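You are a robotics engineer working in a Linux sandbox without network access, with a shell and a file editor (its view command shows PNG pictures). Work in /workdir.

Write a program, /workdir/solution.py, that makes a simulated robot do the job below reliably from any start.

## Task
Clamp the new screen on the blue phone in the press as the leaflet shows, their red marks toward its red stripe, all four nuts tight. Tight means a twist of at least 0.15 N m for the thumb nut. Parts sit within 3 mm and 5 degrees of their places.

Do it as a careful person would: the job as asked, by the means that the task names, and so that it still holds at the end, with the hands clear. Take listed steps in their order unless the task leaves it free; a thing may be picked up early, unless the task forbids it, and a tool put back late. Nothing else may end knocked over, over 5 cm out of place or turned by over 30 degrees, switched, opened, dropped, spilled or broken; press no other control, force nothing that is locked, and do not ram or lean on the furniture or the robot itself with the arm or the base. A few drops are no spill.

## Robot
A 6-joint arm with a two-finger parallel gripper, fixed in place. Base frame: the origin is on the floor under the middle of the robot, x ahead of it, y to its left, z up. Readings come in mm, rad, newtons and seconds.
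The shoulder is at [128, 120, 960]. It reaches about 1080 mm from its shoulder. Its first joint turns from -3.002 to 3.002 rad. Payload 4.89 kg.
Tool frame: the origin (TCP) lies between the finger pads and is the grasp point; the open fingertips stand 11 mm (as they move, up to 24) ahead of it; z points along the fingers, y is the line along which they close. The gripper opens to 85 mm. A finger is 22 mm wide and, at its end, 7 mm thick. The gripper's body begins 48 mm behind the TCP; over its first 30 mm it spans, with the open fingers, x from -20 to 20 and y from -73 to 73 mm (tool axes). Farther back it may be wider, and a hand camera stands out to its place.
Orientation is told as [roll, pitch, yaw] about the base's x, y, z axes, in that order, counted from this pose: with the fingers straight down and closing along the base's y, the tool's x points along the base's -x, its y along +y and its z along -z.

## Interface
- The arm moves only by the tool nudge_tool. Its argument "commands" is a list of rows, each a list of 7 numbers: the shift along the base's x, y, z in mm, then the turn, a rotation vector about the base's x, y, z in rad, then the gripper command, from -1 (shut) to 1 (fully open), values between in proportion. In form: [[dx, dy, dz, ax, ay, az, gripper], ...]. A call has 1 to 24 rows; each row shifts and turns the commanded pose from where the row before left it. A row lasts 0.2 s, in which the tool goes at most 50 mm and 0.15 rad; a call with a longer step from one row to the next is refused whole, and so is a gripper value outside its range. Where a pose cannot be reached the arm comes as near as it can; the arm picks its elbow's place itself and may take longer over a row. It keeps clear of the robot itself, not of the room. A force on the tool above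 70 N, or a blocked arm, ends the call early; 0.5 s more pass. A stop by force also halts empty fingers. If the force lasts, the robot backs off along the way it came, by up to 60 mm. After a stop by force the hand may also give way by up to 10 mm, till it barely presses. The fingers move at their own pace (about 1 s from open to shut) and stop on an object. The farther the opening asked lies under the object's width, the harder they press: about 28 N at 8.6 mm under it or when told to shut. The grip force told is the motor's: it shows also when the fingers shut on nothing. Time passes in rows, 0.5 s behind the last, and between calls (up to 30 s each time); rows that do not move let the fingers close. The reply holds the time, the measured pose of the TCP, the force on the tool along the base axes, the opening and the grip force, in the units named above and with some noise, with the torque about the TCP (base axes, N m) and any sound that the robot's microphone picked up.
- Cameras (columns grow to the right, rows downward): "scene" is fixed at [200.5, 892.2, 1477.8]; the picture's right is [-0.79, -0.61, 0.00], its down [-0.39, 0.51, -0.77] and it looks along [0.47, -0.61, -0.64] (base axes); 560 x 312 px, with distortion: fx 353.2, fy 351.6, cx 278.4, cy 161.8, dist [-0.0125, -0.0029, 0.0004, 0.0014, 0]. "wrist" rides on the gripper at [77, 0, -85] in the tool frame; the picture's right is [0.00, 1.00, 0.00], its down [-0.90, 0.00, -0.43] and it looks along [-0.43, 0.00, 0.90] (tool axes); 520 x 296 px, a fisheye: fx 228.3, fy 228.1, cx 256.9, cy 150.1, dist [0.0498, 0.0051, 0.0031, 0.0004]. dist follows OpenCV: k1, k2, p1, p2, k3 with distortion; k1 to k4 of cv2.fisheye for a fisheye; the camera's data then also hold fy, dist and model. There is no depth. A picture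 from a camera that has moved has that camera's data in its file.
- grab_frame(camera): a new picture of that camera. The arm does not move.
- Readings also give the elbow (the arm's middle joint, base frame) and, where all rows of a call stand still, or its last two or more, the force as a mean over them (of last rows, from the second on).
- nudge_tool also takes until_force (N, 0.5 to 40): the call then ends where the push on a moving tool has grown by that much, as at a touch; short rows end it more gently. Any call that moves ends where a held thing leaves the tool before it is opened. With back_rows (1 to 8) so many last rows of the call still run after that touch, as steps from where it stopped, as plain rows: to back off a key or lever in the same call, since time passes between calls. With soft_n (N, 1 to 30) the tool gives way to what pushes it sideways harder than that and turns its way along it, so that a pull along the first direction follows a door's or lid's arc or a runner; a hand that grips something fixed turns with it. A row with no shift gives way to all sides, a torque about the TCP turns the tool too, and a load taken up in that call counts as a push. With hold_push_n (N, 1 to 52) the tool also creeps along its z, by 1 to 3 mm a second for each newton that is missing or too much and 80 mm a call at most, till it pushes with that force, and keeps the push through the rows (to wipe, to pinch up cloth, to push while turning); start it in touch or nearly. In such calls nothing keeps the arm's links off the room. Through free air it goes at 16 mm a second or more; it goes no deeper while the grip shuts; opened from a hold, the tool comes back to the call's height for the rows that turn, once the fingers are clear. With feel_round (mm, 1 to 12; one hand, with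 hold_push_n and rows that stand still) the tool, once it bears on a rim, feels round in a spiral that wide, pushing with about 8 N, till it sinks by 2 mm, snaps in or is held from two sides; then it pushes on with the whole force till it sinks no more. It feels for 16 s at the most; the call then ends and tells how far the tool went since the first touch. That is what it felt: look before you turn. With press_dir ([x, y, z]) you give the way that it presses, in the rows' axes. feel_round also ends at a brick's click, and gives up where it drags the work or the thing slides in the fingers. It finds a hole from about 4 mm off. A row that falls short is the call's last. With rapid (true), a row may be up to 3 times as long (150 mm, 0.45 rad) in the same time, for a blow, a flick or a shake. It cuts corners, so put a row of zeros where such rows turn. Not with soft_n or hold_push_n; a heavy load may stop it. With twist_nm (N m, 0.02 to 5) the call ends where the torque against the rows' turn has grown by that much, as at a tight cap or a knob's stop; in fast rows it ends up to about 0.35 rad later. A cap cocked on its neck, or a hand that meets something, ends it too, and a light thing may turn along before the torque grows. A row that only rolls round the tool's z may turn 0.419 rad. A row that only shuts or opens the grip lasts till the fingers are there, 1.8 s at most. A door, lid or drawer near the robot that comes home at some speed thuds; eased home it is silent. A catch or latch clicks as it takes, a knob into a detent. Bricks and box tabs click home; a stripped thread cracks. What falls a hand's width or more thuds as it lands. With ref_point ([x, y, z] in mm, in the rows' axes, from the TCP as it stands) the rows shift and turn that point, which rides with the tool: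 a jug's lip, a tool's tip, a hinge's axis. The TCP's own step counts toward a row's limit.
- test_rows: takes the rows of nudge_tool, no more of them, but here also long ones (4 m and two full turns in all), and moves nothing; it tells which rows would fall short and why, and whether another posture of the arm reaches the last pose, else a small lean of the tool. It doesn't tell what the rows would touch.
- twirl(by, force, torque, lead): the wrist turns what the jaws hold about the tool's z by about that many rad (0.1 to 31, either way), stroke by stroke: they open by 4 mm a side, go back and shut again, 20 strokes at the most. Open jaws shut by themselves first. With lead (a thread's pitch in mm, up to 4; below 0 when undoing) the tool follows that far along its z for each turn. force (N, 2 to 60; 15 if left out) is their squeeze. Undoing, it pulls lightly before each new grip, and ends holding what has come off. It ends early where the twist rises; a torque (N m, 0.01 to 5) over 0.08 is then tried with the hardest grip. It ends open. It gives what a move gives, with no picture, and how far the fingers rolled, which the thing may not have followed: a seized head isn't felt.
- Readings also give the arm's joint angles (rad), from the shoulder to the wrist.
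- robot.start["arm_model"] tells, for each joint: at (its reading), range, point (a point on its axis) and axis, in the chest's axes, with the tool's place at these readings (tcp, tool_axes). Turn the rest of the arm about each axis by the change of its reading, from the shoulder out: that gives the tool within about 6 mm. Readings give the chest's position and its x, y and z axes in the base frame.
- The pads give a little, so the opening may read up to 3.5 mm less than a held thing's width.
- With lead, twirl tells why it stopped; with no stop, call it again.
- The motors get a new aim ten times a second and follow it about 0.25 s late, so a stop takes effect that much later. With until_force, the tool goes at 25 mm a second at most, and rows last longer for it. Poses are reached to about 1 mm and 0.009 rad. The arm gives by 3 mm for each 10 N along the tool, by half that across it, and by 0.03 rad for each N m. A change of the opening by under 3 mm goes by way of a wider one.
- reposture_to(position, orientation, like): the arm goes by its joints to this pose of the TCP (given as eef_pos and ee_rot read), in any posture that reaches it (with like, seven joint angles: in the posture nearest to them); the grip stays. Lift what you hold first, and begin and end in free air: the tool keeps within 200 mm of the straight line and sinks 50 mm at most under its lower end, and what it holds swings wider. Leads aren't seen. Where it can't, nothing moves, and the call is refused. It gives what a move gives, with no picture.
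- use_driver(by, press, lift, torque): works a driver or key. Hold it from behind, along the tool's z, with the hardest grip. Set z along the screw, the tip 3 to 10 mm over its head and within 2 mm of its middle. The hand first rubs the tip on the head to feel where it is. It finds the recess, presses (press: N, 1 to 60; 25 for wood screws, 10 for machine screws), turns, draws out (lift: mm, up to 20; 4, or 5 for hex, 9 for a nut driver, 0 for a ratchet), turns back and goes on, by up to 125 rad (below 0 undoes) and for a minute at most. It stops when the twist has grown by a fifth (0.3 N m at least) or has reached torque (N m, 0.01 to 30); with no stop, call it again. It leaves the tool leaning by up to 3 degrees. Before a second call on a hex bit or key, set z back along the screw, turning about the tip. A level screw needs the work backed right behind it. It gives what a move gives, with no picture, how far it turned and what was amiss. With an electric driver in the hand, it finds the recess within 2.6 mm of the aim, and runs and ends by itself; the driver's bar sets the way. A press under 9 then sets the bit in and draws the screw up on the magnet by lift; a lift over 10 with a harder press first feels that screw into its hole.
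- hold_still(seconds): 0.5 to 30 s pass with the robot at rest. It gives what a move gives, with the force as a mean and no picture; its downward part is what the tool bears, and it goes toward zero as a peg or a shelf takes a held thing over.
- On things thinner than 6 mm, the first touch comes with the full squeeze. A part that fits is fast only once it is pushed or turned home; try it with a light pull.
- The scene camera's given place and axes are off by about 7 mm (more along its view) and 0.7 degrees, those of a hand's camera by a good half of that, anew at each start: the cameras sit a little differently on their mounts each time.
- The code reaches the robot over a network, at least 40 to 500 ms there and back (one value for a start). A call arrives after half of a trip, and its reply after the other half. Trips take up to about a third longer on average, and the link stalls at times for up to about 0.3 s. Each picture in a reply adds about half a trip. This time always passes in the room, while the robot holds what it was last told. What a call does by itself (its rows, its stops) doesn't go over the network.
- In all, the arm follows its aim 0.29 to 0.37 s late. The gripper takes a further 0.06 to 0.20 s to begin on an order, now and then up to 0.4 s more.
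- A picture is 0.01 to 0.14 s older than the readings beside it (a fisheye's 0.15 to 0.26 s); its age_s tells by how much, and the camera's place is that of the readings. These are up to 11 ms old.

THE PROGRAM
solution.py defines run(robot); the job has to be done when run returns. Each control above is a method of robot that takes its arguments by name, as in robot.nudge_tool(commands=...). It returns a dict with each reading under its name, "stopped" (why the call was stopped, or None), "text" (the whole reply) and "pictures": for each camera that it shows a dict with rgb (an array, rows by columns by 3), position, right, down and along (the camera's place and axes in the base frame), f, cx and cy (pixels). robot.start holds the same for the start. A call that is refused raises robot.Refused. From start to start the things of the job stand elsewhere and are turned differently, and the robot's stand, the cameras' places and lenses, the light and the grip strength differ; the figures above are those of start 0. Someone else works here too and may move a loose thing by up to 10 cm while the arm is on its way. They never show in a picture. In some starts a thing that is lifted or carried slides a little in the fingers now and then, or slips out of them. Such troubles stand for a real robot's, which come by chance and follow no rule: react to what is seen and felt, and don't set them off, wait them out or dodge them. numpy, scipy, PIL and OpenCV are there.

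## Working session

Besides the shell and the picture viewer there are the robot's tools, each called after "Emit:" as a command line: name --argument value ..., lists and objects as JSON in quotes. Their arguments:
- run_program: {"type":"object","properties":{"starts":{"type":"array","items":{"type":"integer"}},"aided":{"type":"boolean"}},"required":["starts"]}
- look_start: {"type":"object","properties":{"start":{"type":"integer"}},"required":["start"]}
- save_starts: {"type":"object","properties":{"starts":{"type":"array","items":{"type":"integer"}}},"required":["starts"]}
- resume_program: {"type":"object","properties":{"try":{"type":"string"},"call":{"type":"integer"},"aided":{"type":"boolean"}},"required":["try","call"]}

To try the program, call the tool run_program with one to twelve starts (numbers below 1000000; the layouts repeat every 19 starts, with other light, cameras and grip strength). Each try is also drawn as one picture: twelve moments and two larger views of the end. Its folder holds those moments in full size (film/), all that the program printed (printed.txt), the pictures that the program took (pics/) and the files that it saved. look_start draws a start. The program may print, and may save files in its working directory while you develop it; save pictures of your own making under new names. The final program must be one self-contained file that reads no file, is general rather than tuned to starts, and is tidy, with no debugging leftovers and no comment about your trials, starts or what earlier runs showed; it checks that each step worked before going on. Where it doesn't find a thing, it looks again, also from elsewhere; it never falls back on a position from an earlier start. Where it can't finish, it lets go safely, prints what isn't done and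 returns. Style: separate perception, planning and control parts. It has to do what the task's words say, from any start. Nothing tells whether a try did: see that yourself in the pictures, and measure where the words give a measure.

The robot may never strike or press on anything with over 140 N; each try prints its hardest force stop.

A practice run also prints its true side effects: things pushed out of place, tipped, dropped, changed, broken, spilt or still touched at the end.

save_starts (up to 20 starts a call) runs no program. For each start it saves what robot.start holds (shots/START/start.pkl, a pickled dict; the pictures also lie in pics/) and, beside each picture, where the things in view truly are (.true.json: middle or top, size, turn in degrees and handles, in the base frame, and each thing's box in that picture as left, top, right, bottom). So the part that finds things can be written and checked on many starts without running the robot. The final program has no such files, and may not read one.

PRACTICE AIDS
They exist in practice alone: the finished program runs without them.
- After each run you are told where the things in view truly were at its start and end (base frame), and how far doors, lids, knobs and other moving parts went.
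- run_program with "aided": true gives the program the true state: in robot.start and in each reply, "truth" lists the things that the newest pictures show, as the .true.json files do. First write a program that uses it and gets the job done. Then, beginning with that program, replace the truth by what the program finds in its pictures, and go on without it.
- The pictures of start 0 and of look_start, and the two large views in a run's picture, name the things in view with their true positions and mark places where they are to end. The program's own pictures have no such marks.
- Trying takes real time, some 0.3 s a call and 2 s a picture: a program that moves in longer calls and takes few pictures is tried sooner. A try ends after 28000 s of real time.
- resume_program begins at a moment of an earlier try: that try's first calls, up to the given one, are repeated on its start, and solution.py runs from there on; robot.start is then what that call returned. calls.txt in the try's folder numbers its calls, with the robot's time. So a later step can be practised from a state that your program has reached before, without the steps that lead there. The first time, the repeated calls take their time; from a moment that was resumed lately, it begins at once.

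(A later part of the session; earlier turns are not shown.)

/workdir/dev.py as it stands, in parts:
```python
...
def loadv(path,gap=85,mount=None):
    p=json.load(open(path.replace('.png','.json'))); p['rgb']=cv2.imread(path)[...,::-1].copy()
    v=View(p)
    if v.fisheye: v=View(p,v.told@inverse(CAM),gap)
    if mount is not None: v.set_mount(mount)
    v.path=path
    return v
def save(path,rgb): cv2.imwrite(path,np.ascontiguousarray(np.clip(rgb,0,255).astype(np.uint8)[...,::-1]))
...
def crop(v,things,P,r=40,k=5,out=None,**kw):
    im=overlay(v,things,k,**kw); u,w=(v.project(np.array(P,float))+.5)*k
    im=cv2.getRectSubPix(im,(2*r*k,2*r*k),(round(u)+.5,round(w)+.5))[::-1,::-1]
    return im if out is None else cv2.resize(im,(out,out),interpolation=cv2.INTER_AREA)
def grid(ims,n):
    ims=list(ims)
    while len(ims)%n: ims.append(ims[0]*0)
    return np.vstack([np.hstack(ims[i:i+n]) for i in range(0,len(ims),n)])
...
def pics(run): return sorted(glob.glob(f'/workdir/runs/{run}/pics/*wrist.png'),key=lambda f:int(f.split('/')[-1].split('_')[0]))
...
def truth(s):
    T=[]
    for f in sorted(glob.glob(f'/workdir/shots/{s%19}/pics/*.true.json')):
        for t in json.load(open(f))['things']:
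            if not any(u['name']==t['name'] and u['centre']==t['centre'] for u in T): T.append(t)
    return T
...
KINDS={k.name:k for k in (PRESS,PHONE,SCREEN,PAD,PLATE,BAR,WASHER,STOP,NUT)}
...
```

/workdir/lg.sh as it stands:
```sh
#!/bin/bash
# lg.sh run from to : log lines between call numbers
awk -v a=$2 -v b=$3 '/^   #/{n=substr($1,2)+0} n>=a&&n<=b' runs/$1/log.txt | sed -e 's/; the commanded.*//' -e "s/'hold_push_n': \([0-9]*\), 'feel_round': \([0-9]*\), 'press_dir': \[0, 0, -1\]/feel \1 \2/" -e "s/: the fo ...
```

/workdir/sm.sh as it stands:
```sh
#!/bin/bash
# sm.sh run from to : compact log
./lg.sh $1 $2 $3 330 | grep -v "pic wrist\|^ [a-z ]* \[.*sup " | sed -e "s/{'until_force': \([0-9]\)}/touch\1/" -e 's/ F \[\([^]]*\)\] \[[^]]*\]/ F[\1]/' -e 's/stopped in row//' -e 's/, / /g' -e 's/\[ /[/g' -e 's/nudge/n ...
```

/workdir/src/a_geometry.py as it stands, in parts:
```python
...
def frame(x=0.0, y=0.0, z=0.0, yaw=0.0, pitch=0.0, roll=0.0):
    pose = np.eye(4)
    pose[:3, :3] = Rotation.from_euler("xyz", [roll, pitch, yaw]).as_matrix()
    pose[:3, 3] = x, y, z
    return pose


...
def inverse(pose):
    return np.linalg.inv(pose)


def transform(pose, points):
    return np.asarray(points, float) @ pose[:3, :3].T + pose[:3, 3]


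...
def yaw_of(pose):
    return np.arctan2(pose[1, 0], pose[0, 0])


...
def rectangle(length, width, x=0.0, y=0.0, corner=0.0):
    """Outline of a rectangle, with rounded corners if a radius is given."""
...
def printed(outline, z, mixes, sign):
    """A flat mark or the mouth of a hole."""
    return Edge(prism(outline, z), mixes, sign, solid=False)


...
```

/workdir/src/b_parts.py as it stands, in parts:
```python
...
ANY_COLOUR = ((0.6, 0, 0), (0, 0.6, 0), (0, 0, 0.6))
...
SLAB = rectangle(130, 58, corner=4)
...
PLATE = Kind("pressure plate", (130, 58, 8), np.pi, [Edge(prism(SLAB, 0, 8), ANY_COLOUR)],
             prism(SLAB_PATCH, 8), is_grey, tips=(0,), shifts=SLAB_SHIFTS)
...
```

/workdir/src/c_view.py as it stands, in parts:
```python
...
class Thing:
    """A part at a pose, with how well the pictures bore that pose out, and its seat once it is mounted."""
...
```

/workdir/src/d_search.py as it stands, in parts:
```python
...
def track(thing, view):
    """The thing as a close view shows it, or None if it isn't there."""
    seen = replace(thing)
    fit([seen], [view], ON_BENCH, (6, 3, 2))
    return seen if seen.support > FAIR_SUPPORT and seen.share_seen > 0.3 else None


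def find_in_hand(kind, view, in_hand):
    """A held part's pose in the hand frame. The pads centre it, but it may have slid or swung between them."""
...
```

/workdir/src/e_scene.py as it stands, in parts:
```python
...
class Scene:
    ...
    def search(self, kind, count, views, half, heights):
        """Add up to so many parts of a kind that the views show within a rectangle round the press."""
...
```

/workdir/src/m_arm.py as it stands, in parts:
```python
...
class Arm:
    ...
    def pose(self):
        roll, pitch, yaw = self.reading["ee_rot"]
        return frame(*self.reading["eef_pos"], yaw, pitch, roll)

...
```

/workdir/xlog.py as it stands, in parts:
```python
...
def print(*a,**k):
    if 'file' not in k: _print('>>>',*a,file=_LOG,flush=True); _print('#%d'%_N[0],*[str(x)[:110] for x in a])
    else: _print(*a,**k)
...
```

View /workdir/runs/014_start48/film.png

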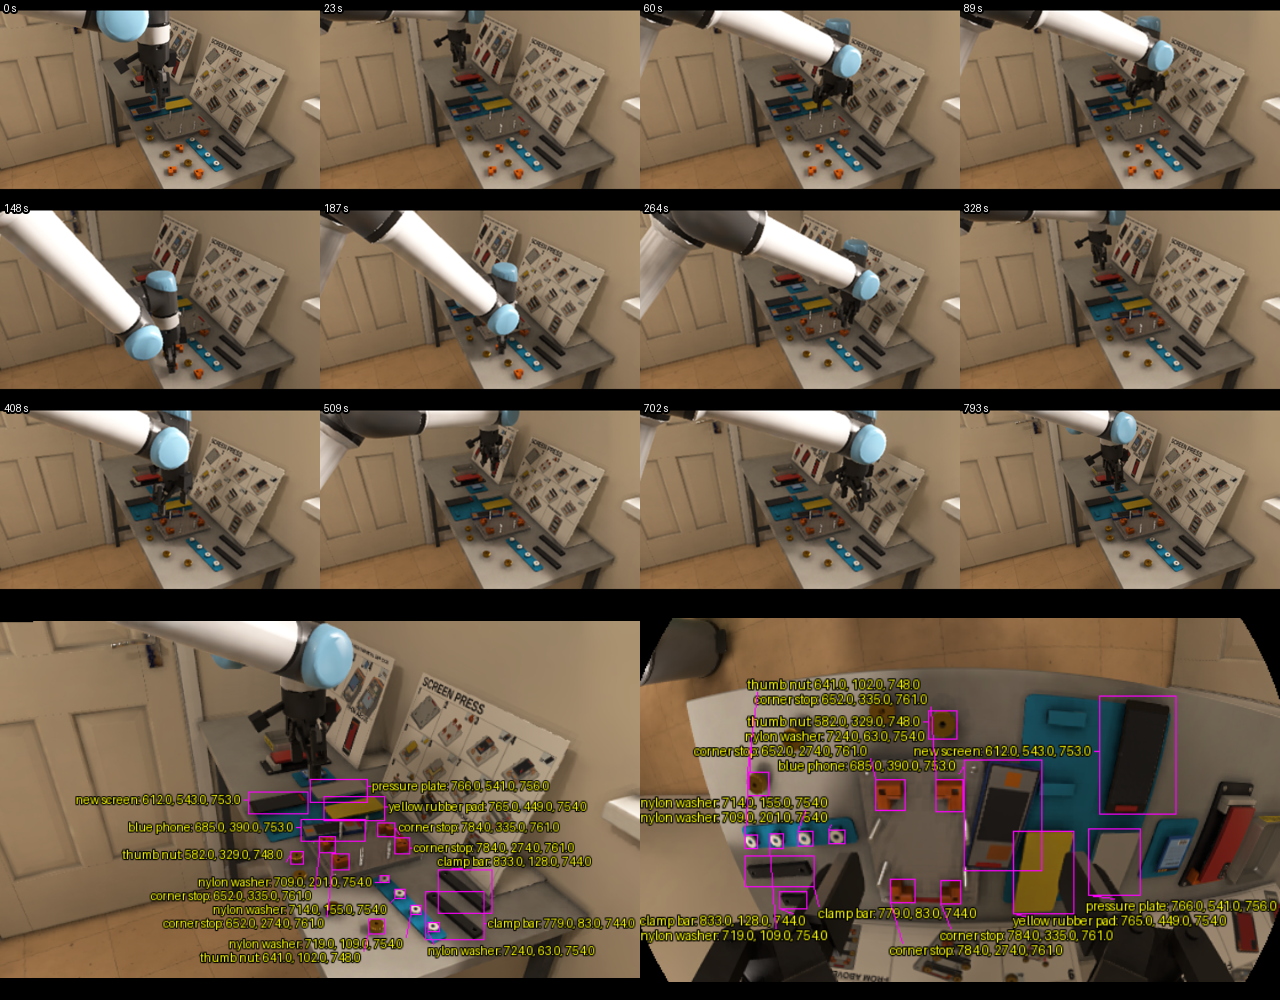

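```bash
cd /workdir && f(){ echo "== $1 $2"; ./sm.sh 014_start$1 $(($2-$3)) $(($2)) 150 | grep -v "SETTLE"; ./sm.sh 014_start$1 $(($2+20)) $(($2+60)) 150 | grep -m1 PLAN; }; f 41 234 3; f 42 128 3; f 42 238 3; f 43 547 3; f 44 236 3; f 45 236 3; f 45 310 3
```

```text
== 41 234
 #231 n1 t 385.7 [769.5 500.2 774.3] [-1.66 0.52 -2.12] F[-0.9 0.1 -0.9] gap 66.8 0.1 
 #232 n1 t 386.7 [769.3 499.4 776.2] [-1.38 0 -1.6 ] F[-0.2 -0.1 0.2] gap 66.8 0.0 
 #233 n1 t 387.8 [769.3 499.3 774.1] [-1.38 0 -1.6 ] F[0.0 -0.6 0.1] gap 66.8 0.2 
 #234 n1 t 389.4 [769.2 500.5 777.7] [-1.49 -0.17 -1.6 ] F[-0.31 1.55 4.98] gap 43.5 5.2 
>>> Looking again: the rubber pad isn't in the fingers
PLAN ('rubber pad [769.21 493.05 751.98] rpy [0. 0 178.39] sup 1.00 seen 1.00' 'grasp' ([0.  0  19.51]) ([0. 0 180.]) 'cost 0' 'seat' ([0. 0 10.]))
== 42 128
 #125 n1 t 210.6 [630.3 143.3 766.7] [-0.11 0.17 114.82] F[-0.2 0.0 -0.4] gap 33.9 0.1 
 #126 n1 t 212.1 [630.2 143.3 766.6] [-0.11 0.17 114.82] F[-0.22 0.12 0.01] gap 26.1 30.4 
 #127 n3 t 213.6 [630.6 143.9 782.3] [-0.11 0.17 114.82] F[-0.1 -0.4 -0.9] gap 26.1 30.8 
 #128 n17 t 218.2 [839.5 226.1 827.0] [-0.11 0.11 -0.11] F[0.4 0.3 -0.6] gap 12.2 0.0 
>>> Looking again: the corner stop isn't in the fingers
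PLAN ('corner stop [642.68 253.75 740.01] rpy [0. 0 -136.93] sup 0.78 seen 1.00' 'grasp' ([0  -10.  26.77]) ([0. 0 90.]) 'cost 4' 'seat' ([-66.4 30.4 
== 42 238
 #235 n1 t 385.4 [675.4 399.3 772.3] [-0.17 0 -1.2 ] F[-0.1 -0.2 -0.5] gap 66.4 0.1 
 #236 n1 t 386.8 [675.3 399.3 771.7] [0.29 -0.11 -1.2 ] F[-0.41 0.06 -0.05] gap 58.2 31.5 
 #237 n3 t 388.3 [675.8 399.1 787.9] [0.29 -0.11 -1.2 ] F[-0.3 -0.2 -0.6] gap 58.2 30.8 
 #238 n9 t 390.6 [727.6 318.3 827.0] [-0.11 -0.11 -0.69] F[0.9 -1.4 -0.4] gap 44.4 0.0 STOP  7: the held thing left the tool
>>> Looking again: the blue phone isn't in the fingers
PLAN ('blue phone [689.15 382.72 752.01] rpy [0. 0 -0.65] sup 0.98 seen 1.00' 'grasp' ([0.  0  19.51]) ([0. 0 0.]) 'cost 0' 'seat' ([0. 0 0.]))
== 43 547
 #544 n1 t 899.8 [607.4 322.0 771.1] [-0.29 0.11 -0.17] F[-0.5 -0.2 0.5] gap 34.4 0.0 
 #545 n1 t 900.8 [607.6 321.6 767.9] [-0.29 0.11 -0.17] F[0.0 -0.6 0.4] gap 34.4 0.0 
 #546 n1 t 902.2 [607.6 321.7 767.9] [-0.29 0.11 -0.17] F[-0.22 0.11 0.05] gap 25.5 26.5 
 #547 n3 t 903.6 [608.5 321.4 784.0] [-0.29 0.11 -0.17] F[-0.2 -0.1 0.2] gap 12.3 0.1 
>>> Looking again: the thumb nut isn't in the fingers
PLAN ('thumb nut [608.8 320.42 739.67] rpy [0. 0 -0.02] sup 0.82 seen 1.00' 'grasp' ([0.  0  28.77]) ([0. 0 0.]) 'cost 0' 'seat' ([-30. 48. 36.]))
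== 44 236
 #233 n1 t 324.4 [828.3 636.2 775.3] [0.11 -31. 0.29] F[-0.46 -0.06 0.23] gap 57.6 31.3 
 #234 n3 t 325.8 [827.8 636.5 790.3] [0.06 -30.88 0.29] F[-0.5 0.1 -1.6] gap 57.6 31.3 
INSERT False pressure plate miss [74.78 231.35 0.66] [0.05 0.12 0.31]
ASIDE [670.06 544.26 774.61]
 #235 n3 t 329.9 [784.9 636.0 790.0] [-0.11 -30.77 0.11] F[0.5 0.1 -1.4] gap 57.6 30.5 
 #236 n8 t 332.0 [708.6 574.9 793.8] [0.17 -31.11 0.06] F[0.2 0.6 0.9] gap 44.4 0.0 STOP  8: the held thing left the tool
>>> Looking again: the pressure plate isn't in the fingers
PLAN ('pressure plate [782.35 624.79 752.22] rpy [0. 0 179.06] sup 0.96 seen 1.00' 'grasp' ([6.35 0  22.03]) ([0. -19. 180.]) 'cost 19' 'seat' ([0. 0 
== 45 236
 #233 n2 t 450.0 [668.5 305.2 794.8] [0.11 0.52 0.11] F[0.9 0.6 0.1] gap 57.6 31.5 
 #234 n1 t 451.3 [668.2 304.7 796.0] [0.11 0.4 0.11] F[0.3 -0.8 0.1] gap 57.6 32.0 
 #235 n8 touch4 t 453.4 [668.0 305.1 789.6] [0.11 0.4 0.11] F[-0.7 0.5 -0.1] gap 57.6 32.3 STOP  6 FORCE
 #236 n4 {feel 10 3} t 458.1 [669.0 310.4 789.2] [-0.63 0.23 -1.03] F[-0.02 4.36 7.12] gap 43.7 0.6 STOP  4: the held thing left the tool
>>> Looking again: the rubber pad isn't in the fingers
PLAN ('pressure plate [719.77 526.01 752.48] rpy [0. 0 5.62] sup 0.88 seen 1.00' 'grasp' ([0.  0  19.51]) ([0. 0 0.]) 'cost 0' 'seat' ([0. 0 15.]))
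== 45 310
 #307 n1 t 574.7 [726.2 87.1 767.5] [-0.23 -0.17 -85.49] F[-1.0 -0.5 -0.1] gap 28.5 0.0 
 #308 n1 t 576.0 [726.2 87.0 764.2] [-0.23 -0.17 -85.49] F[0.4 0.3 -0.5] gap 28.5 0.1 
 #309 n1 t 577.7 [726.2 87.0 764.5] [-0.23 -0.17 -85.49] F[-0.05 0.18 0.18] gap 20.0 32.3 
 #310 n3 t 579.4 [726.0 87.3 779.9] [-0.23 -0.17 -85.49] F[0.0 -0.4 0.1] gap 6.7 0.1 
>>> Looking again: the clamp bar isn't in the fingers
PLAN ('clamp bar [726.57 88.04 740.48] rpy [0. 0 93.] sup 0.97 seen 1.00' 'grasp' ([0.  0  24.02]) ([0. 0 180.]) 'cost 0' 'seat' ([-30. 0 23.]))
```

```bash
cd /workdir && f(){ echo "== $1 $2"; ./sm.sh 014_start$1 $(($2-$3)) $(($2)) 150 | grep -v "SETTLE\| n[124] t "; ./sm.sh 014_start$1 $(($2+20)) $(($2+60)) 150 | grep -m1 PLAN; }; f 42 499 18; f 43 272 18; f 46 257 18; f 49 385 18; ./sm.sh 014_start49 386 484 150 | grep "PLAN\|INHAND\|INSERT\|TRACK\|VERIFY\|ASIDE"
```

```text
== 42 499
 #484 n3 t 791.8 [773.4 69.7 790.1] [-0.29 0 0.69] F[-0.8 1.5 0.0] gap 17.4 31.2 
 #485 n8 t 794.5 [798.9 206.7 835.9] [0.11 -0.06 0.23] F[-0.1 -0.6 0.1] gap 17.4 31.0 
INHAND washer [-0.06 0 -22.18] rpy [0. 2.73 0 ] sup 0.83 seen 0.63 d [-0.06 0 0.39] [0. 2.73 0 ]
 #493 n8 touch4 t 804.5 [797.0 207.1 809.0] [-0.11 -2.98 0.11] F[0.4 0.9 0.5] gap 17.4 30.5 STOP  8 FORCE
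 #494 n4 {feel 10 3} t 821.9 [798.5 206.6 807.2] [1.03 -1.89 2.69] F[0.49 -0.41 7.28] gap 17.4 30.9 {'the tool went since the first touch': [1.4 -0.3 
INSERT True washer miss [1.01 -0.38 1.03] [1.03 0.83 2.77]
VERIFY FAILED washer [798.14 207.41 784.01] rpy [0. 0 -0.03] sup 0.00 seen 0.00
>>> Looking again: the washer doesn't show in its seat
PLAN ('washer [797.92 207.64 785.62] rpy [6.1 12.15 0.65] sup 0.81 seen 1.00' 'grasp' ([0.  0  22.56]) ([0. 0 0.]) 'cost 0' 'seat' ([30. -48. 32.]))
== 43 272
 #255 n5 touch6 t 406.2 [730.0 655.2 774.8] [-0.11 -12.89 0.57] F[0.1 -0.2 -0.3] gap 66.4 0.1 
 #260 n3 t 412.1 [729.8 654.8 789.1] [-0.11 -12.89 0.57] F[-0.5 0.2 -1.3] gap 58.1 27.1 
 #261 n11 t 415.4 [663.1 454.6 830.1] [0.11 -13.01 0.11] F[-0.3 0.3 -0.8] gap 58.1 26.9 
INHAND pressure plate [-2.06 0 -22.14] rpy [0 13.01 0.08] sup 0.90 seen 0.84 d [-1.5 0 -0.22] [0 0.01 0.08]
 #267 n5 touch4 t 422.6 [665.4 454.6 788.7] [0.11 -12.89 -0.29] F[0.4 -1.1 0.6] gap 58.1 26.7 STOP  5 FORCE
INSERT True pressure plate miss [0.76 0.14 -0.01] [0.09 0.12 -0.2 ]
VERIFY pressure plate [670.13 454.26 766.67] rpy [0. 0 -0.32] sup 0.97 seen 1.00 moved [2.55 -0.23 0 ] -0.3
>>> Looking again: the pressure plate doesn't show in its seat
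PLAN ('clamp bar [737.46 283.33 739.67] rpy [0. 0 96.12] sup 1.00 seen 1.00' 'grasp' ([0.  0  24.02]) ([0. 0 180.]) 'cost 0' 'seat' ([-30. 0 23.]))
== 46 257
TRACK pressure plate [893.16 535.62 751.89] rpy [0. 0 0.02] sup 0.80 seen 1.00 moved [2.16 -0.21 0 ] 0.2
 #241 n5 touch6 t 375.5 [885.1 535.8 777.4] [0.11 -24.69 0 ] F[-1.1 -0.1 -0.7] gap 66.4 0.1 
 #245 n3 t 380.5 [884.2 535.0 790.2] [0.11 -24.69 0 ] F[0.6 -0.4 -1.5] gap 57.8 44.3 
 #246 n13 t 384.2 [809.3 304.4 830.5] [0.11 -24.69 0 ] F[-0.8 0.6 -2.1] gap 57.8 44.1 
INHAND pressure plate [-4.5 0 -22.15] rpy [0. 24.76 -0.02] sup 0.91 seen 0.82 d [-2.53 0 1.57] [0. -0.24 -0.02]
 #252 n5 touch4 t 391.5 [813.2 304.4 789.4] [0.11 -24.81 0 ] F[0.6 -0.2 1.1] gap 57.8 43.9 STOP  5 FORCE
INSERT True pressure plate miss [0. -0.21 0.51] [0.11 -0.05 -0.02]
VERIFY pressure plate [821.22 304.3 766.89] rpy [0. 0 -0.07] sup 0.79 seen 1.00 moved [2.81 -0.36 0 ] -0.1
>>> Looking again: the pressure plate doesn't show in its seat
PLAN ('clamp bar [887.08 135.66 739.89] rpy [0. 0 83.79] sup 0.99 seen 1.00' 'grasp' ([0.  0  24.02]) ([0. 0 0.]) 'cost 0' 'seat' ([30. 0 23.]))
== 49 385
 #372 n3 t 589.5 [768.4 140.5 790.7] [-0.11 0.17 -0.11] F[-0.7 -0.5 0.7] gap 17.9 19.8 
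 #373 n7 t 591.9 [737.5 257.9 836.0] [-0.11 0.17 -0.11] F[-0.5 0.0 -1.1] gap 17.9 19.9 
INHAND washer [1.64 0 -26.44] rpy [0 8.53 0 ] sup 0.85 seen 0.68 d [1.64 0 -3.88] [0 8.53 0 ]
 #379 n8 touch4 t 599.0 [733.1 257.3 815.5] [0. -8.77 -0.17] F[1.4 -0.5 0.3] gap 17.9 19.8 STOP  7 FORCE
 #380 n4 {feel 10 3} t 607.1 [735.0 257.5 811.9] [0.29 -7.96 0.29] F[0.39 -0.84 7.67] gap 17.9 19.6 STOP  4: it sank and bears again or is held from t
INSERT True washer miss [2.45 -0.34 1.69] [0.28 0.57 0.3 ]
VERIFY washer [740.46 258.84 784.25] rpy [0. 0 0.03] sup 0.68 seen 1.00 moved [2.63 0.85 0 ] 0.0
>>> Looking again: the washer doesn't show in its seat
PLAN ('washer [769.47 93.85 752.25] rpy [0. 0 0.06] sup 0.93 seen 1.00' 'grasp' ([0.  0  22.56]) ([0. 0 0.]) 'cost 0' 'seat' ([-30. 48. 32.]))
PLAN ('washer [769.47 93.85 752.25] rpy [0. 0 0.06] sup 0.93 seen 1.00' 'grasp' ([0.  0  22.56]) ([0. 0 0.]) 'cost 0' 'seat' ([-30. 48. 32.]))
TRACK washer [769.8 94.12 752.25] rpy [0. 0 0.06] sup 0.89 seen 1.00 moved [0.33 0.27 0 ] 0.0
INHAND washer [1.49 0 -22.33] rpy [0. -7.06 0 ] sup 0.68 seen 0.66 d [1.49 0 0.24] [0. -7.06 0 ]
INSERT True washer miss [1.18 -0.59 3.32] [-1.76 -0.06 0.19]
VERIFY washer [738.95 353.43 784.25] rpy [0. 0 0.03] sup 1.00 seen 1.00 moved [1.16 -0.56 0 ] 0.0
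PLAN ('washer [770.88 48.03 752.25] rpy [0. 0 0.3] sup 0.96 seen 1.00' 'grasp' ([0.  0  22.56]) ([0. 0 0.]) 'cost 0' 'seat' ([30. -48. 32.]))
TRACK washer [771.29 48.13 752.25] rpy [0. 0 0.3] sup 0.95 seen 1.00 moved [0.41 0.1 0 ] 0.0
INHAND washer [-1.22 0 -22.67] rpy [0 5.56 0 ] sup 0.79 seen 0.63 d [-1.22 0 -0.11] [0 5.56 0 ]
INSERT True washer miss [-2.81 -1.41 1.85] [0. 1.38 1.97]
VERIFY washer [799.2 258.32 784.25] rpy [0. 0 0.03] sup 0.76 seen 1.00 moved [1.36 0.29 0 ] 0.0
PLAN ('washer [738.32 258.59 788.08] rpy [10.12 0.54 0.05] sup 0.90 seen 1.00' 'grasp' ([0.  0  22.56]) ([0. 0 0.]) 'cost 0' 'seat' ([-30. -48. 32.]))
TRACK washer [738.13 258.89 788.14] rpy [10.12 0.54 0.05] sup 0.84 seen 1.00 moved [-0.19 0.3 0.05] 0.0
```

```bash
cd /workdir && export OMP_NUM_THREADS=1 OPENBLAS_NUM_THREADS=1; cat >> dev.py <<'E'
import re
class Run:
    "log lines with the pictures they came from"
    def __init__(s,run):
        s.lines=open(f'/workdir/runs/{run}/log.txt').read().split('\n'); s.files=pics(run)[1:]; s.ev=[]; k=-1; gap=85; n=0
        s.mount=np.array(eval(re.search(r'MOUNT (\[.*?\])','\n'.join(s.lines)).group(1))); s.gaps=[]; s.calls=[]
        for l in s.lines:
            if m:=re.match(r'   #(\d+)',l): n=int(m.group(1))
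            if m:=re.search(r'gap ([\d.]+)',l): gap=float(m.group(1))
            if 'pic wrist' in l: k+=1; s.gaps.append(gap); s.calls.append(n)
            if m:=re.match(r'(TRACK|INHAND|VERIFY) (FAILED )?([a-z ]+) \[(.*?)\] rpy \[(.*?)\] sup ([\d.]+)',l):
                p=np.array(m.group(4).split(),float); e=np.radians(np.array(m.group(5).split(),float))
                s.ev.append((m.group(1),m.group(3),k,frame(*p,e[2],e[1],e[0]),float(m.group(6))))
            if m:=re.match(r'STOCK press \[(.*?)\] \[(.*?)\] leaflet \[(.*?)\] \[(.*?)\]',l):
                s.press=frame(*np.array(m.group(1).split(),float),np.radians(float(m.group(2).split()[2]))); s.leaflet=frame(*np.array(m.group(3).split(),float),np.radians(float(m.group(4).split()[2])))
    def view(s,k): return loadv(s.files[k],s.gaps[k],s.mount)
    def views(s,a,b): return [s.view(k) for k,n in enumerate(s.calls) if a<=n<=b]
    def events(s,what,name):
        for w,nm,k,p,sup in s.ev:
            if w==what and nm==name:
                v=s.view(k); yield v,Thing(KINDS[nm],v.hand@p if w=='INHAND' else p,sup)
E
cat > t8.py <<'E'
from dev import *
ims=[]
for s in (49,43,46):
    r=Run(f'014_start{s}'); print(len(r.files),len(r.calls))
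    for w in ('TRACK','INHAND','VERIFY'):
        v,t=next(r.events(w,'pressure plate')); ims.append(crop(v,[t],transform(t.pose,(-15,0,8)),r=120,k=3,out=520))
save('v/a.png',grid(ims,3))
E
python3 t8.py; ./sm.sh 014_start49 470 486 170
```

```text
74 74
109 109
87 87
 #470 n1 t 786.4 [794.5 256.3 809.2] [0.11 -4.18 2.01] F[-0.01 -1.07 2.49] gap 26.2 0.1 
 #471 n4 t 788.0 [793.5 254.9 825.8] [0.11 -4.18 2.01] F[-1.2 0.2 0.0] gap 26.2 0.1 
 #472 n2 t 789.2 [794.1 255.4 850.8] [0.11 -4.18 1.89] F[-0.1 -0.5 0.6] gap 26.2 0.1 
VERIFY washer [799.2 258.32 784.25] rpy [0. 0 0.03] sup 0.76 seen 1.00 moved [1.36 0.29 0 ] 0.0
PLAN ('washer [738.32 258.59 788.08] rpy [10.12 0.54 0.05] sup 0.90 seen 1.00' 'grasp' ([0.  0  22.56]) ([0. 0 0.]) 'cost 0' 'seat' ([-30. -48. 32.]))
 #475 n3 t 792.5 [737.4 254.0 856.5] [9.68 0.63 0 ] F[-0.2 0.1 0.8] gap 26.2 0.1 
TRACK washer [738.13 258.89 788.14] rpy [10.12 0.54 0.05] sup 0.84 seen 1.00 moved [-0.19 0.3 0.05] 0.0
 #478 n1 t 795.0 [737.5 255.0 839.5] [9.8 0.69 0 ] F[0.5 0.3 -1.1] gap 26.2 0.0 
 #479 n5 touch6 t 796.8 [738.1 254.9 813.1] [9.8 0.69 0 ] F[0.3 0.0 0.4] gap 26.2 0.2 
SETTLE [738.34 254.93 813.35] [10.12 0.54 0.05]
 #480 n1 t 797.8 [738.2 254.9 813.4] [9.8 0.69 0 ] F[-0.15 0.01 -0.04] gap 26.2 0.0 
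 #481 n1 t 798.8 [738.3 255.1 811.2] [9.8 0.69 0 ] F[-0.1 0.9 0.1] gap 26.2 0.1 
 #482 n1 t 800.8 [739.8 251.6 812.3] [9.11 0.8 -0.17] F[0.41 -8.11 1.34] gap 10.3 14.2 
>>> Looking again: the washer isn't in the fingers
 #483 n1 t 801.8 [739.9 251.7 812.7] [9. 0.8 -0.17] F[2.8 -10.4 -5.2] gap 10.3 14.3 
 #484 n1 t 803.1 [739.1 254.4 826.4] [9.74 0.8 -0.29] F[-0.4 0.6 -0.9] gap 4.0 0.0 STOP  1: the held thing left the tool
>>> Stopped:  1: the held thing left the tool
 #485 n1 t 804.1 [739.0 254.0 830.9] [9.74 0.8 -0.29] F[-0.7 -0.1 0.3] gap 4.0 0.0 
 #486 n5 t 806.1 [656.9 345.9 942.2] [-0.23 -0.11 0 ] F[-0.5 0.7 0.3] gap 4.0 0.1 
>>> Not done: mounting a washer mounting a thumb nut mounting a thumb nut mounting a thumb nut mounting a thumb nut tightening a thumb nut tightening a thumb nut tighteni
CPU 123.850221584
```

View /workdir/v/a.png

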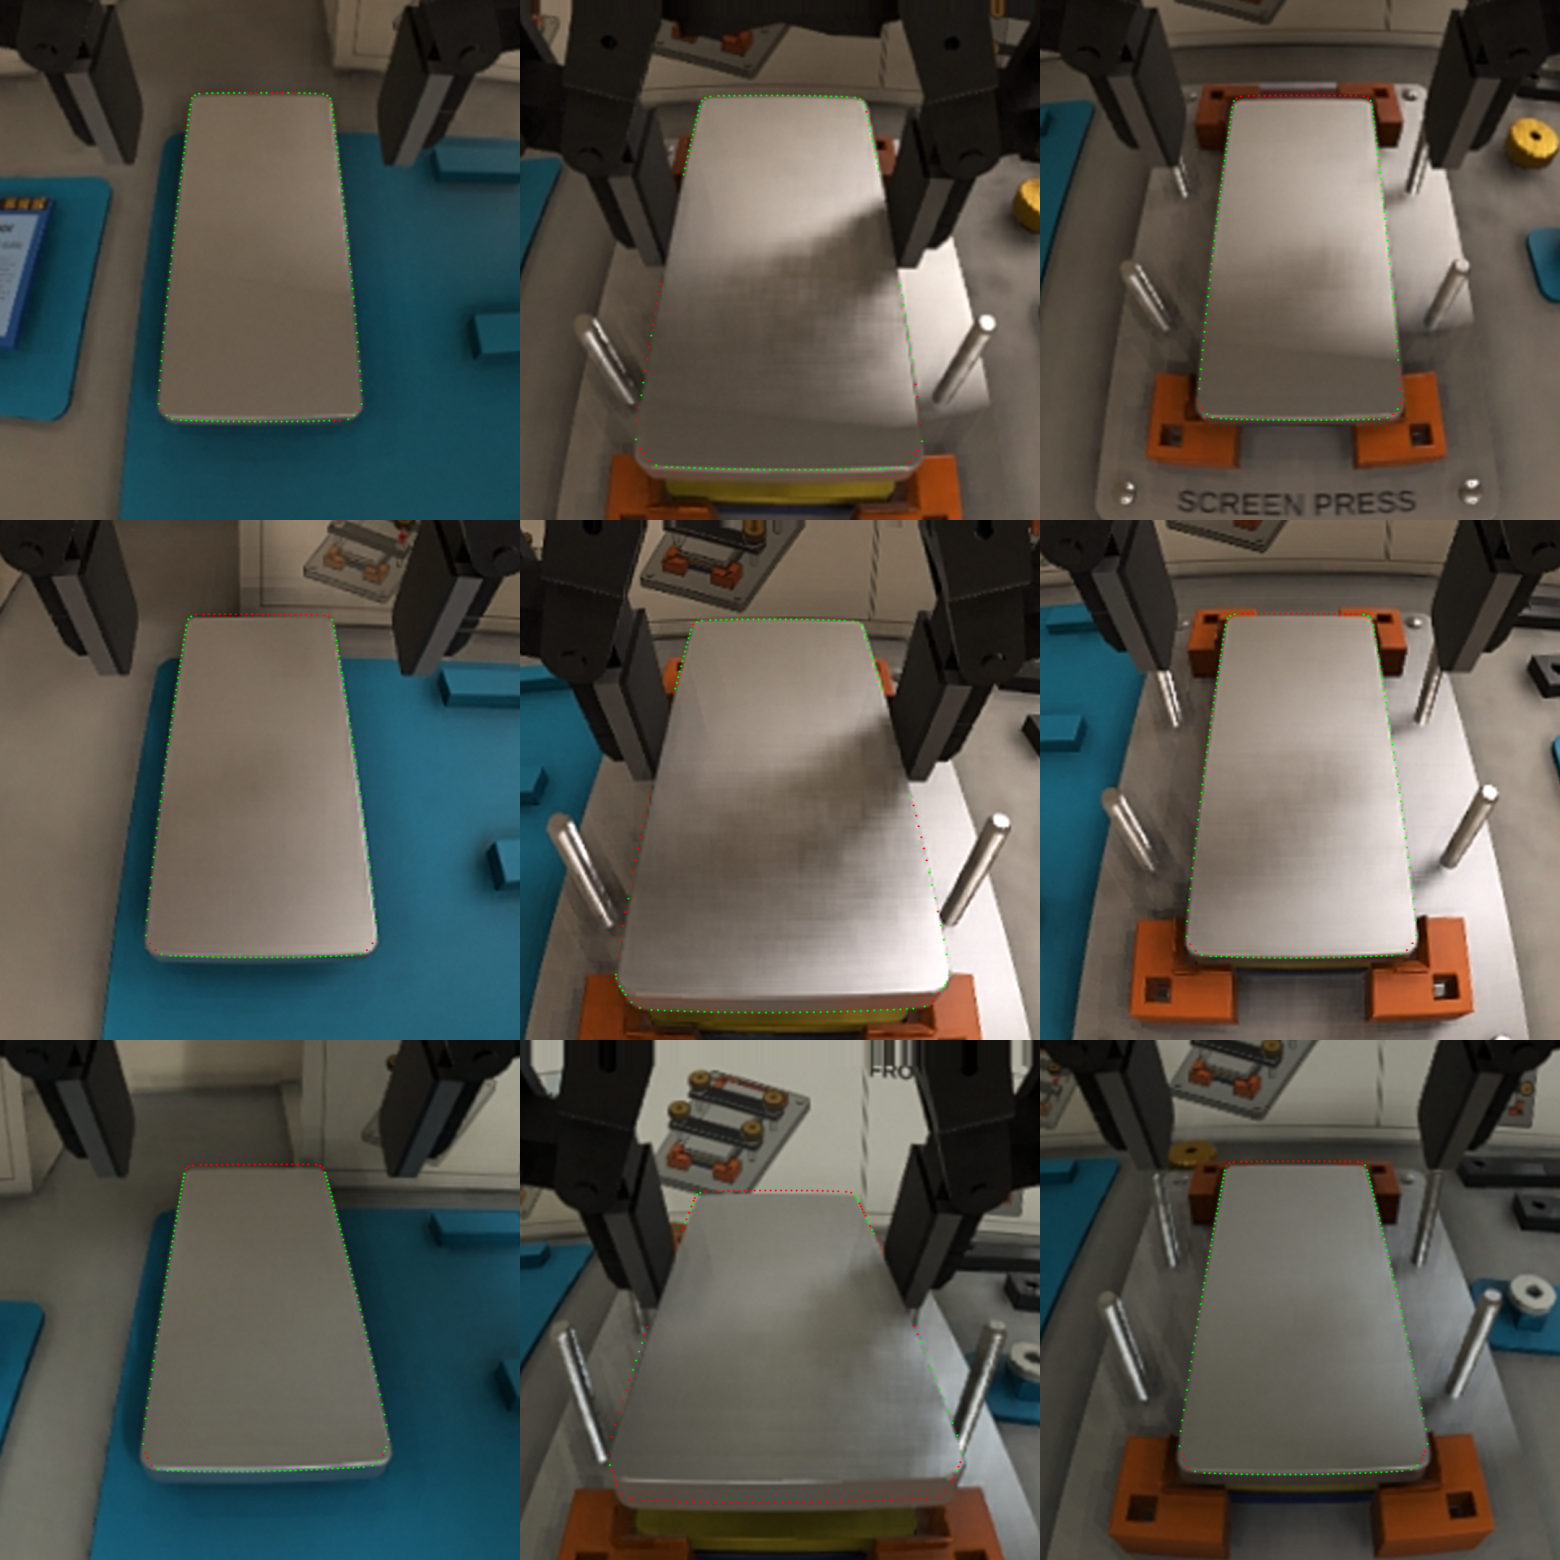

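```bash
cd /workdir && export OMP_NUM_THREADS=1 OPENBLAS_NUM_THREADS=1; cat > st.py <<'E'
import re,glob,sys,collections,numpy as np
np.set_printoptions(suppress=True,linewidth=200,precision=1)
T=collections.defaultdict(lambda:collections.defaultdict(list)); arr=lambda s:np.array(s.split(),float)
for f in sorted(glob.glob(f'runs/{sys.argv[1]}_*/log.txt')):
    feel=0; n=0
    for l in open(f):
        if 'feel_round' in l: feel+=1
        if m:=re.match(r'INHAND ([a-z ]+) \[.*sup ([\d.]+).* d \[(.*?)\] \[(.*?)\]',l): d,e=arr(m[3]),arr(m[4]); T[m[1]]['inhand x z pitch sup'].append([d[0],d[2],e[1],10*float(m[2])])
        if m:=re.match(r'INSERT True ([a-z ]+) miss \[(.*?)\] \[(.*?)\]',l): T[m[1]]['miss x y z feels'].append([*arr(m[2]),feel]); feel=0
        if m:=re.match(r'VERIFY ([a-z ]+) \[.*sup ([\d.]+).* moved \[(.*?)\]',l): T[m[1]]['verify x y sup'].append([*arr(m[3])[:2],10*float(m[2])])
        if m:=re.match(r'TRACK ([a-z ]+) \[.*sup ([\d.]+).* moved \[(.*?)\]',l): T[m[1]]['track x y sup'].append([*arr(m[3])[:2],10*float(m[2])])
for k,t in T.items():
    print(k)
    for n,a in t.items(): a=np.array(a); print('   %-22s n%d'%(n,len(a)),'med',np.median(a,0),'sd',a.std(0),'min',a.min(0),'max',a.max(0))
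E
python3 st.py 014; cat > t8.py <<'E'
from dev import *
TOP=rectangle(129,57,corner=4)
variants={'old':PLATE.edges,'top':[printed(TOP,8,ANY_COLOUR,0)],'top7.5':[printed(SLAB,7.4,ANY_COLOUR,0)],'both':[printed(SLAB,7.4,ANY_COLOUR,0),PLATE.edges[0]]}
res={k:[] for k in variants}
for s in range(41,53):
    if s==48: continue
    r=Run(f'014_start{s}'); tr=[t for t in truth(s) if t['name']=='pressure plate'][0]
    v1,t1=next(r.events('TRACK','pressure plate')); v2,t2=next(r.events('VERIFY','pressure plate')); v3,t3=next(r.events('INHAND','pressure plate'))
    for n,e in variants.items():
        k=replace(PLATE,edges=e); out=[]
        for dx in (-2,2):
            a=track(Thing(k,frame(tr['centre'][0]+dx,tr['centre'][1],t1.pose[2,3],yaw_of(t1.pose))),v1); out.append(a.pose[0,3]-tr['centre'][0] if a else 9)
        b=track(Thing(k,r.press@frame(z=15)),v2); out.append(b.pose[0,3]-r.press[0,3] if b else 9)
        c=find_in_hand(k,v3,inverse(v3.hand)@frame(-1.5)@t3.pose); out.append(c.pose[0,3]-(inverse(v3.hand)@t3.pose)[0,3]); out.append(c.support*10)
        res[n].append(out)
for n,a in res.items(): print(n); print(np.array(a).T.round(1))
E
python3 t8.py
```

```text
corner stop
   track x y sup          n49 med [ 0.1  0.3 10. ] sd [0.4 0.3 0.3] min [-1.  -0.4  8.6] max [ 0.9  0.9 10. ]
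   inhand x z pitch sup   n48 med [ 0.4 -0.6 -0.9  9.7] sd [0.9 0.4 1.3 0.4] min [-1.3 -1.7 -2.9  8.4] max [ 3.7  0.3  6.  10. ]
   miss x y z feels       n48 med [ 0.   0.1 -0.3  0. ] sd [0.7 0.7 0.6 0.5] min [-1.5 -1.2 -1.9  0. ] max [1.7 1.6 2.1 1. ]
   verify x y sup         n48 med [ 0.2  0.1 10. ] sd [0.3 0.3 0.3] min [-0.3 -0.5  8.7] max [ 0.8  1.  10. ]
blue phone
   track x y sup          n13 med [ 0.1  0.1 10. ] sd [0.2 0.1 0. ] min [-0.2  0.   9.9] max [ 0.4  0.4 10. ]
   inhand x z pitch sup   n11 med [-0.3  0.5  0.1 10. ] sd [0.6 0.5 0.2 0.1] min [-1.4 -0.5 -0.2  9.6] max [ 0.6  1.2  0.5 10. ]
   miss x y z feels       n11 med [-0.4 -0.1  0.9  0. ] sd [0.7 0.6 0.3 0.5] min [-1.6 -1.   0.2  0. ] max [0.9 1.4 1.7 1. ]
   verify x y sup         n11 med [ 0.2 -0.2 10. ] sd [0.7 0.5 0. ] min [-0.9 -0.9 10. ] max [ 1.2  0.9 10. ]
new screen
   track x y sup          n11 med [0.3 0.1 9.4] sd [0.2 0.1 0.3] min [-0.  -0.1  9.1] max [ 0.7  0.4 10. ]
   inhand x z pitch sup   n11 med [ 0.2 -0.  -0.1  9.3] sd [0.5 0.3 0.2 0.5] min [-0.9 -0.5 -0.2  8.3] max [1.  0.6 0.5 9.9]
   miss x y z feels       n11 med [1.  0.2 2.5 1. ] sd [0.8 0.7 0.4 0.3] min [-0.9 -0.5  2.1  0. ] max [2.2 2.1 3.3 1. ]
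   verify x y sup         n11 med [0.8 0.7 9.7] sd [0.5 0.6 0.2] min [-0.3 -0.3  9.3] max [1.1 1.3 9.9]
rubber pad
   track x y sup          n12 med [ 0.1 -0.4 10. ] sd [0.2 0.3 0. ] min [-0.2 -0.7 10. ] max [ 0.4  0.2 10. ]
   inhand x z pitch sup   n11 med [ 0.3 -0.7 -0.4 10. ] sd [0.4 0.6 0.2 0.3] min [-0.5 -2.2 -0.6  8.9] max [ 1.  -0.1 -0.1 10. ]
   miss x y z feels       n10 med [ 0.8  0.1 -0.3  1. ] sd [0.8 0.9 0.4 0.4] min [-0.8 -1.  -1.1  0. ] max [1.7 1.9 0.1 1. ]
   verify x y sup         n10 med [0.8 0.4 9.8] sd [0.5 0.8 0.3] min [-0.4 -0.7  9.3] max [ 1.3  1.3 10. ]
pressure plate
   track x y sup          n12 med [ 1.1 -0.2  8.8] sd [1.1 0.3 0.9] min [-0.5 -0.7  7.8] max [ 3.5  0.3 10. ]
   inhand x z pitch sup   n11 med [-0.3  0.3  0.1  9.1] sd [1.5 0.8 0.6 0.4] min [-3.6 -1.2 -0.4  8.2] max [1.6 1.6 1.6 9.6]
   miss x y z feels       n11 med [0.2 0.  0.5 0. ] sd [0.8 1.2 0.7 0.4] min [-1.7 -3.1 -0.1  0. ] max [1.3 0.6 2.4 1. ]
   verify x y sup         n11 med [ 0.3 -0.3  9.7] sd [1.3 0.8 1. ] min [-1.5 -1.7  6.9] max [2.8 0.9 9.9]
clamp bar
   track x y sup          n24 med [-0.2  0.   9. ] sd [0.3 0.4 0.9] min [-0.5 -0.6  6.9] max [0.7 0.8 9.9]
   inhand x z pitch sup   n22 med [-0.6  0.2  0.7  8.8] sd [0.7 0.6 0.3 0.4] min [-2.3 -1.4  0.3  7.7] max [1.  1.  1.4 9.4]
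   miss x y z feels       n22 med [ 0.1 -0.   1.7  0. ] sd [0.4 0.5 0.5 0.4] min [-0.7 -1.   0.6  0. ] max [0.7 1.7 2.4 1. ]
   verify x y sup         n22 med [ 0.1 -0.4  7.7] sd [0.5 0.8 0.2] min [-0.9 -1.3  7.3] max [0.8 1.4 8.2]
washer
   track x y sup          n46 med [0.1 0.2 9.2] sd [0.2 0.1 0.4] min [-0.3 -0.3  8.2] max [ 0.6  0.4 10. ]
   inhand x z pitch sup   n45 med [ 0.1 -0.2 -0.8  8.3] sd [1.2 1.8 4.4 0.7] min [-1.9 -4.3 -9.3  6.8] max [3.3 0.4 9.9 9.2]
   miss x y z feels       n45 med [0.4 0.1 1.5 0. ] sd [1.2 0.6 1.7 0.5] min [-2.8 -1.4 -3.3  0. ] max [2.9 1.7 3.3 1. ]
   verify x y sup         n44 med [ 0.2 -0.   7.6] sd [0.7 0.5 0.8] min [-0.5 -0.8  6.1] max [ 2.6  0.9 10. ]
thumb nut
   track x y sup          n44 med [-0.   0.1  8.7] sd [0.2 0.2 0.5] min [-0.4 -0.2  7.5] max [ 0.3  0.4 10. ]
   inhand x z pitch sup   n40 med [-0.   0.1  0.1 10. ] sd [0.6 0.3 0.7 0.3] min [-1.3 -0.7 -1.7  8.6] max [ 1.5  0.9  0.9 10. ]
   miss x y z feels       n40 med [0.1 0.3 4.8 1. ] sd [0.4 0.6 0.4 0. ] min [-0.6 -0.9  3.8  1. ] max [1.2 1.3 5.4 1. ]
   verify x y sup         n40 med [-0.2 -0.4  9.3] sd [0.2 0.3 0.4] min [-0.6 -0.9  8.2] max [ 0.3  0.6 10. ]
old
[[ 0.5  0.7  1.3  1.3  0.3  1.1  0.3  0.8  1.   2.   0.1]
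 [ 0.5  1.3  1.3  5.2  0.3  4.2  3.8  0.8  1.   2.   2.4]
 [ 1.3  0.8  2.5 -0.8  0.2  2.8 -1.1 -1.5 -0.5  1.   0.3]
 [-1.3 -0.9  0.  -1.8 -1.  -1.7 -1.8 -0.6 -0.  -1.  -1. ]
 [ 9.1  9.6  9.4  9.4  9.3  8.5  9.3  9.1  8.5  8.8  8.2]]
top
[[-1.2  0.4 -0.7  0.4 -0.4  0.3 -0.1 -0.6  0.3  0.5 -0.6]
 [-1.2  0.4 -0.7  0.4 -0.4  0.3 -0.1 -0.6  0.3  0.5 -0.6]
 [-0.3 -0.3  0.7 -0.2 -0.5 -0.8  0.8 -3.4 -1.2 -0.6 -0.2]
 [-1.6 -1.1 -0.4 -1.8 -2.7 -2.7 -2.  -2.6 -1.6 -2.9 -1.7]
 [ 8.8  8.8  7.9  9.2  9.5  8.2  9.2  9.2  8.9  9.2  8.2]]
top7.5
[[-0.8  1.  -0.2  1.1 -0.   0.9  0.6 -0.2  0.7  1.  -0. ]
 [-0.8  1.  -0.2  1.1 -0.   0.9  0.6 -0.2  0.7  1.  -0. ]
 [ 0.1  0.2  1.2  0.2 -0.2 -0.2  1.4 -3.  -0.9 -0.2  0.3]
 [-1.3 -3.   0.8 -0.9 -2.1 -1.6 -1.  -1.8 -1.  -2.2 -0.7]
 [ 9.2  8.2  8.6  9.3  9.6  8.   9.2  9.3  8.9  8.7  8.1]]
both
[[-0.8  0.8 -0.3  1.2 -0.   1.   0.5 -0.1  0.8  0.9 -0. ]
 [-0.8  0.8 -0.3  1.2 -0.   1.   0.5 -0.1  0.8  0.9 -0. ]
 [ 0.   0.1  1.1  0.1  0.  -0.3  1.3 -3.1 -0.7 -0.2  0.3]
 [-1.3 -0.8  0.  -1.8 -2.1 -1.6 -1.7 -2.2 -0.9 -2.8 -0.9]
 [ 9.   8.6  8.7  9.4  8.5  8.6  8.3  9.4  8.2  9.1  8.3]]
```

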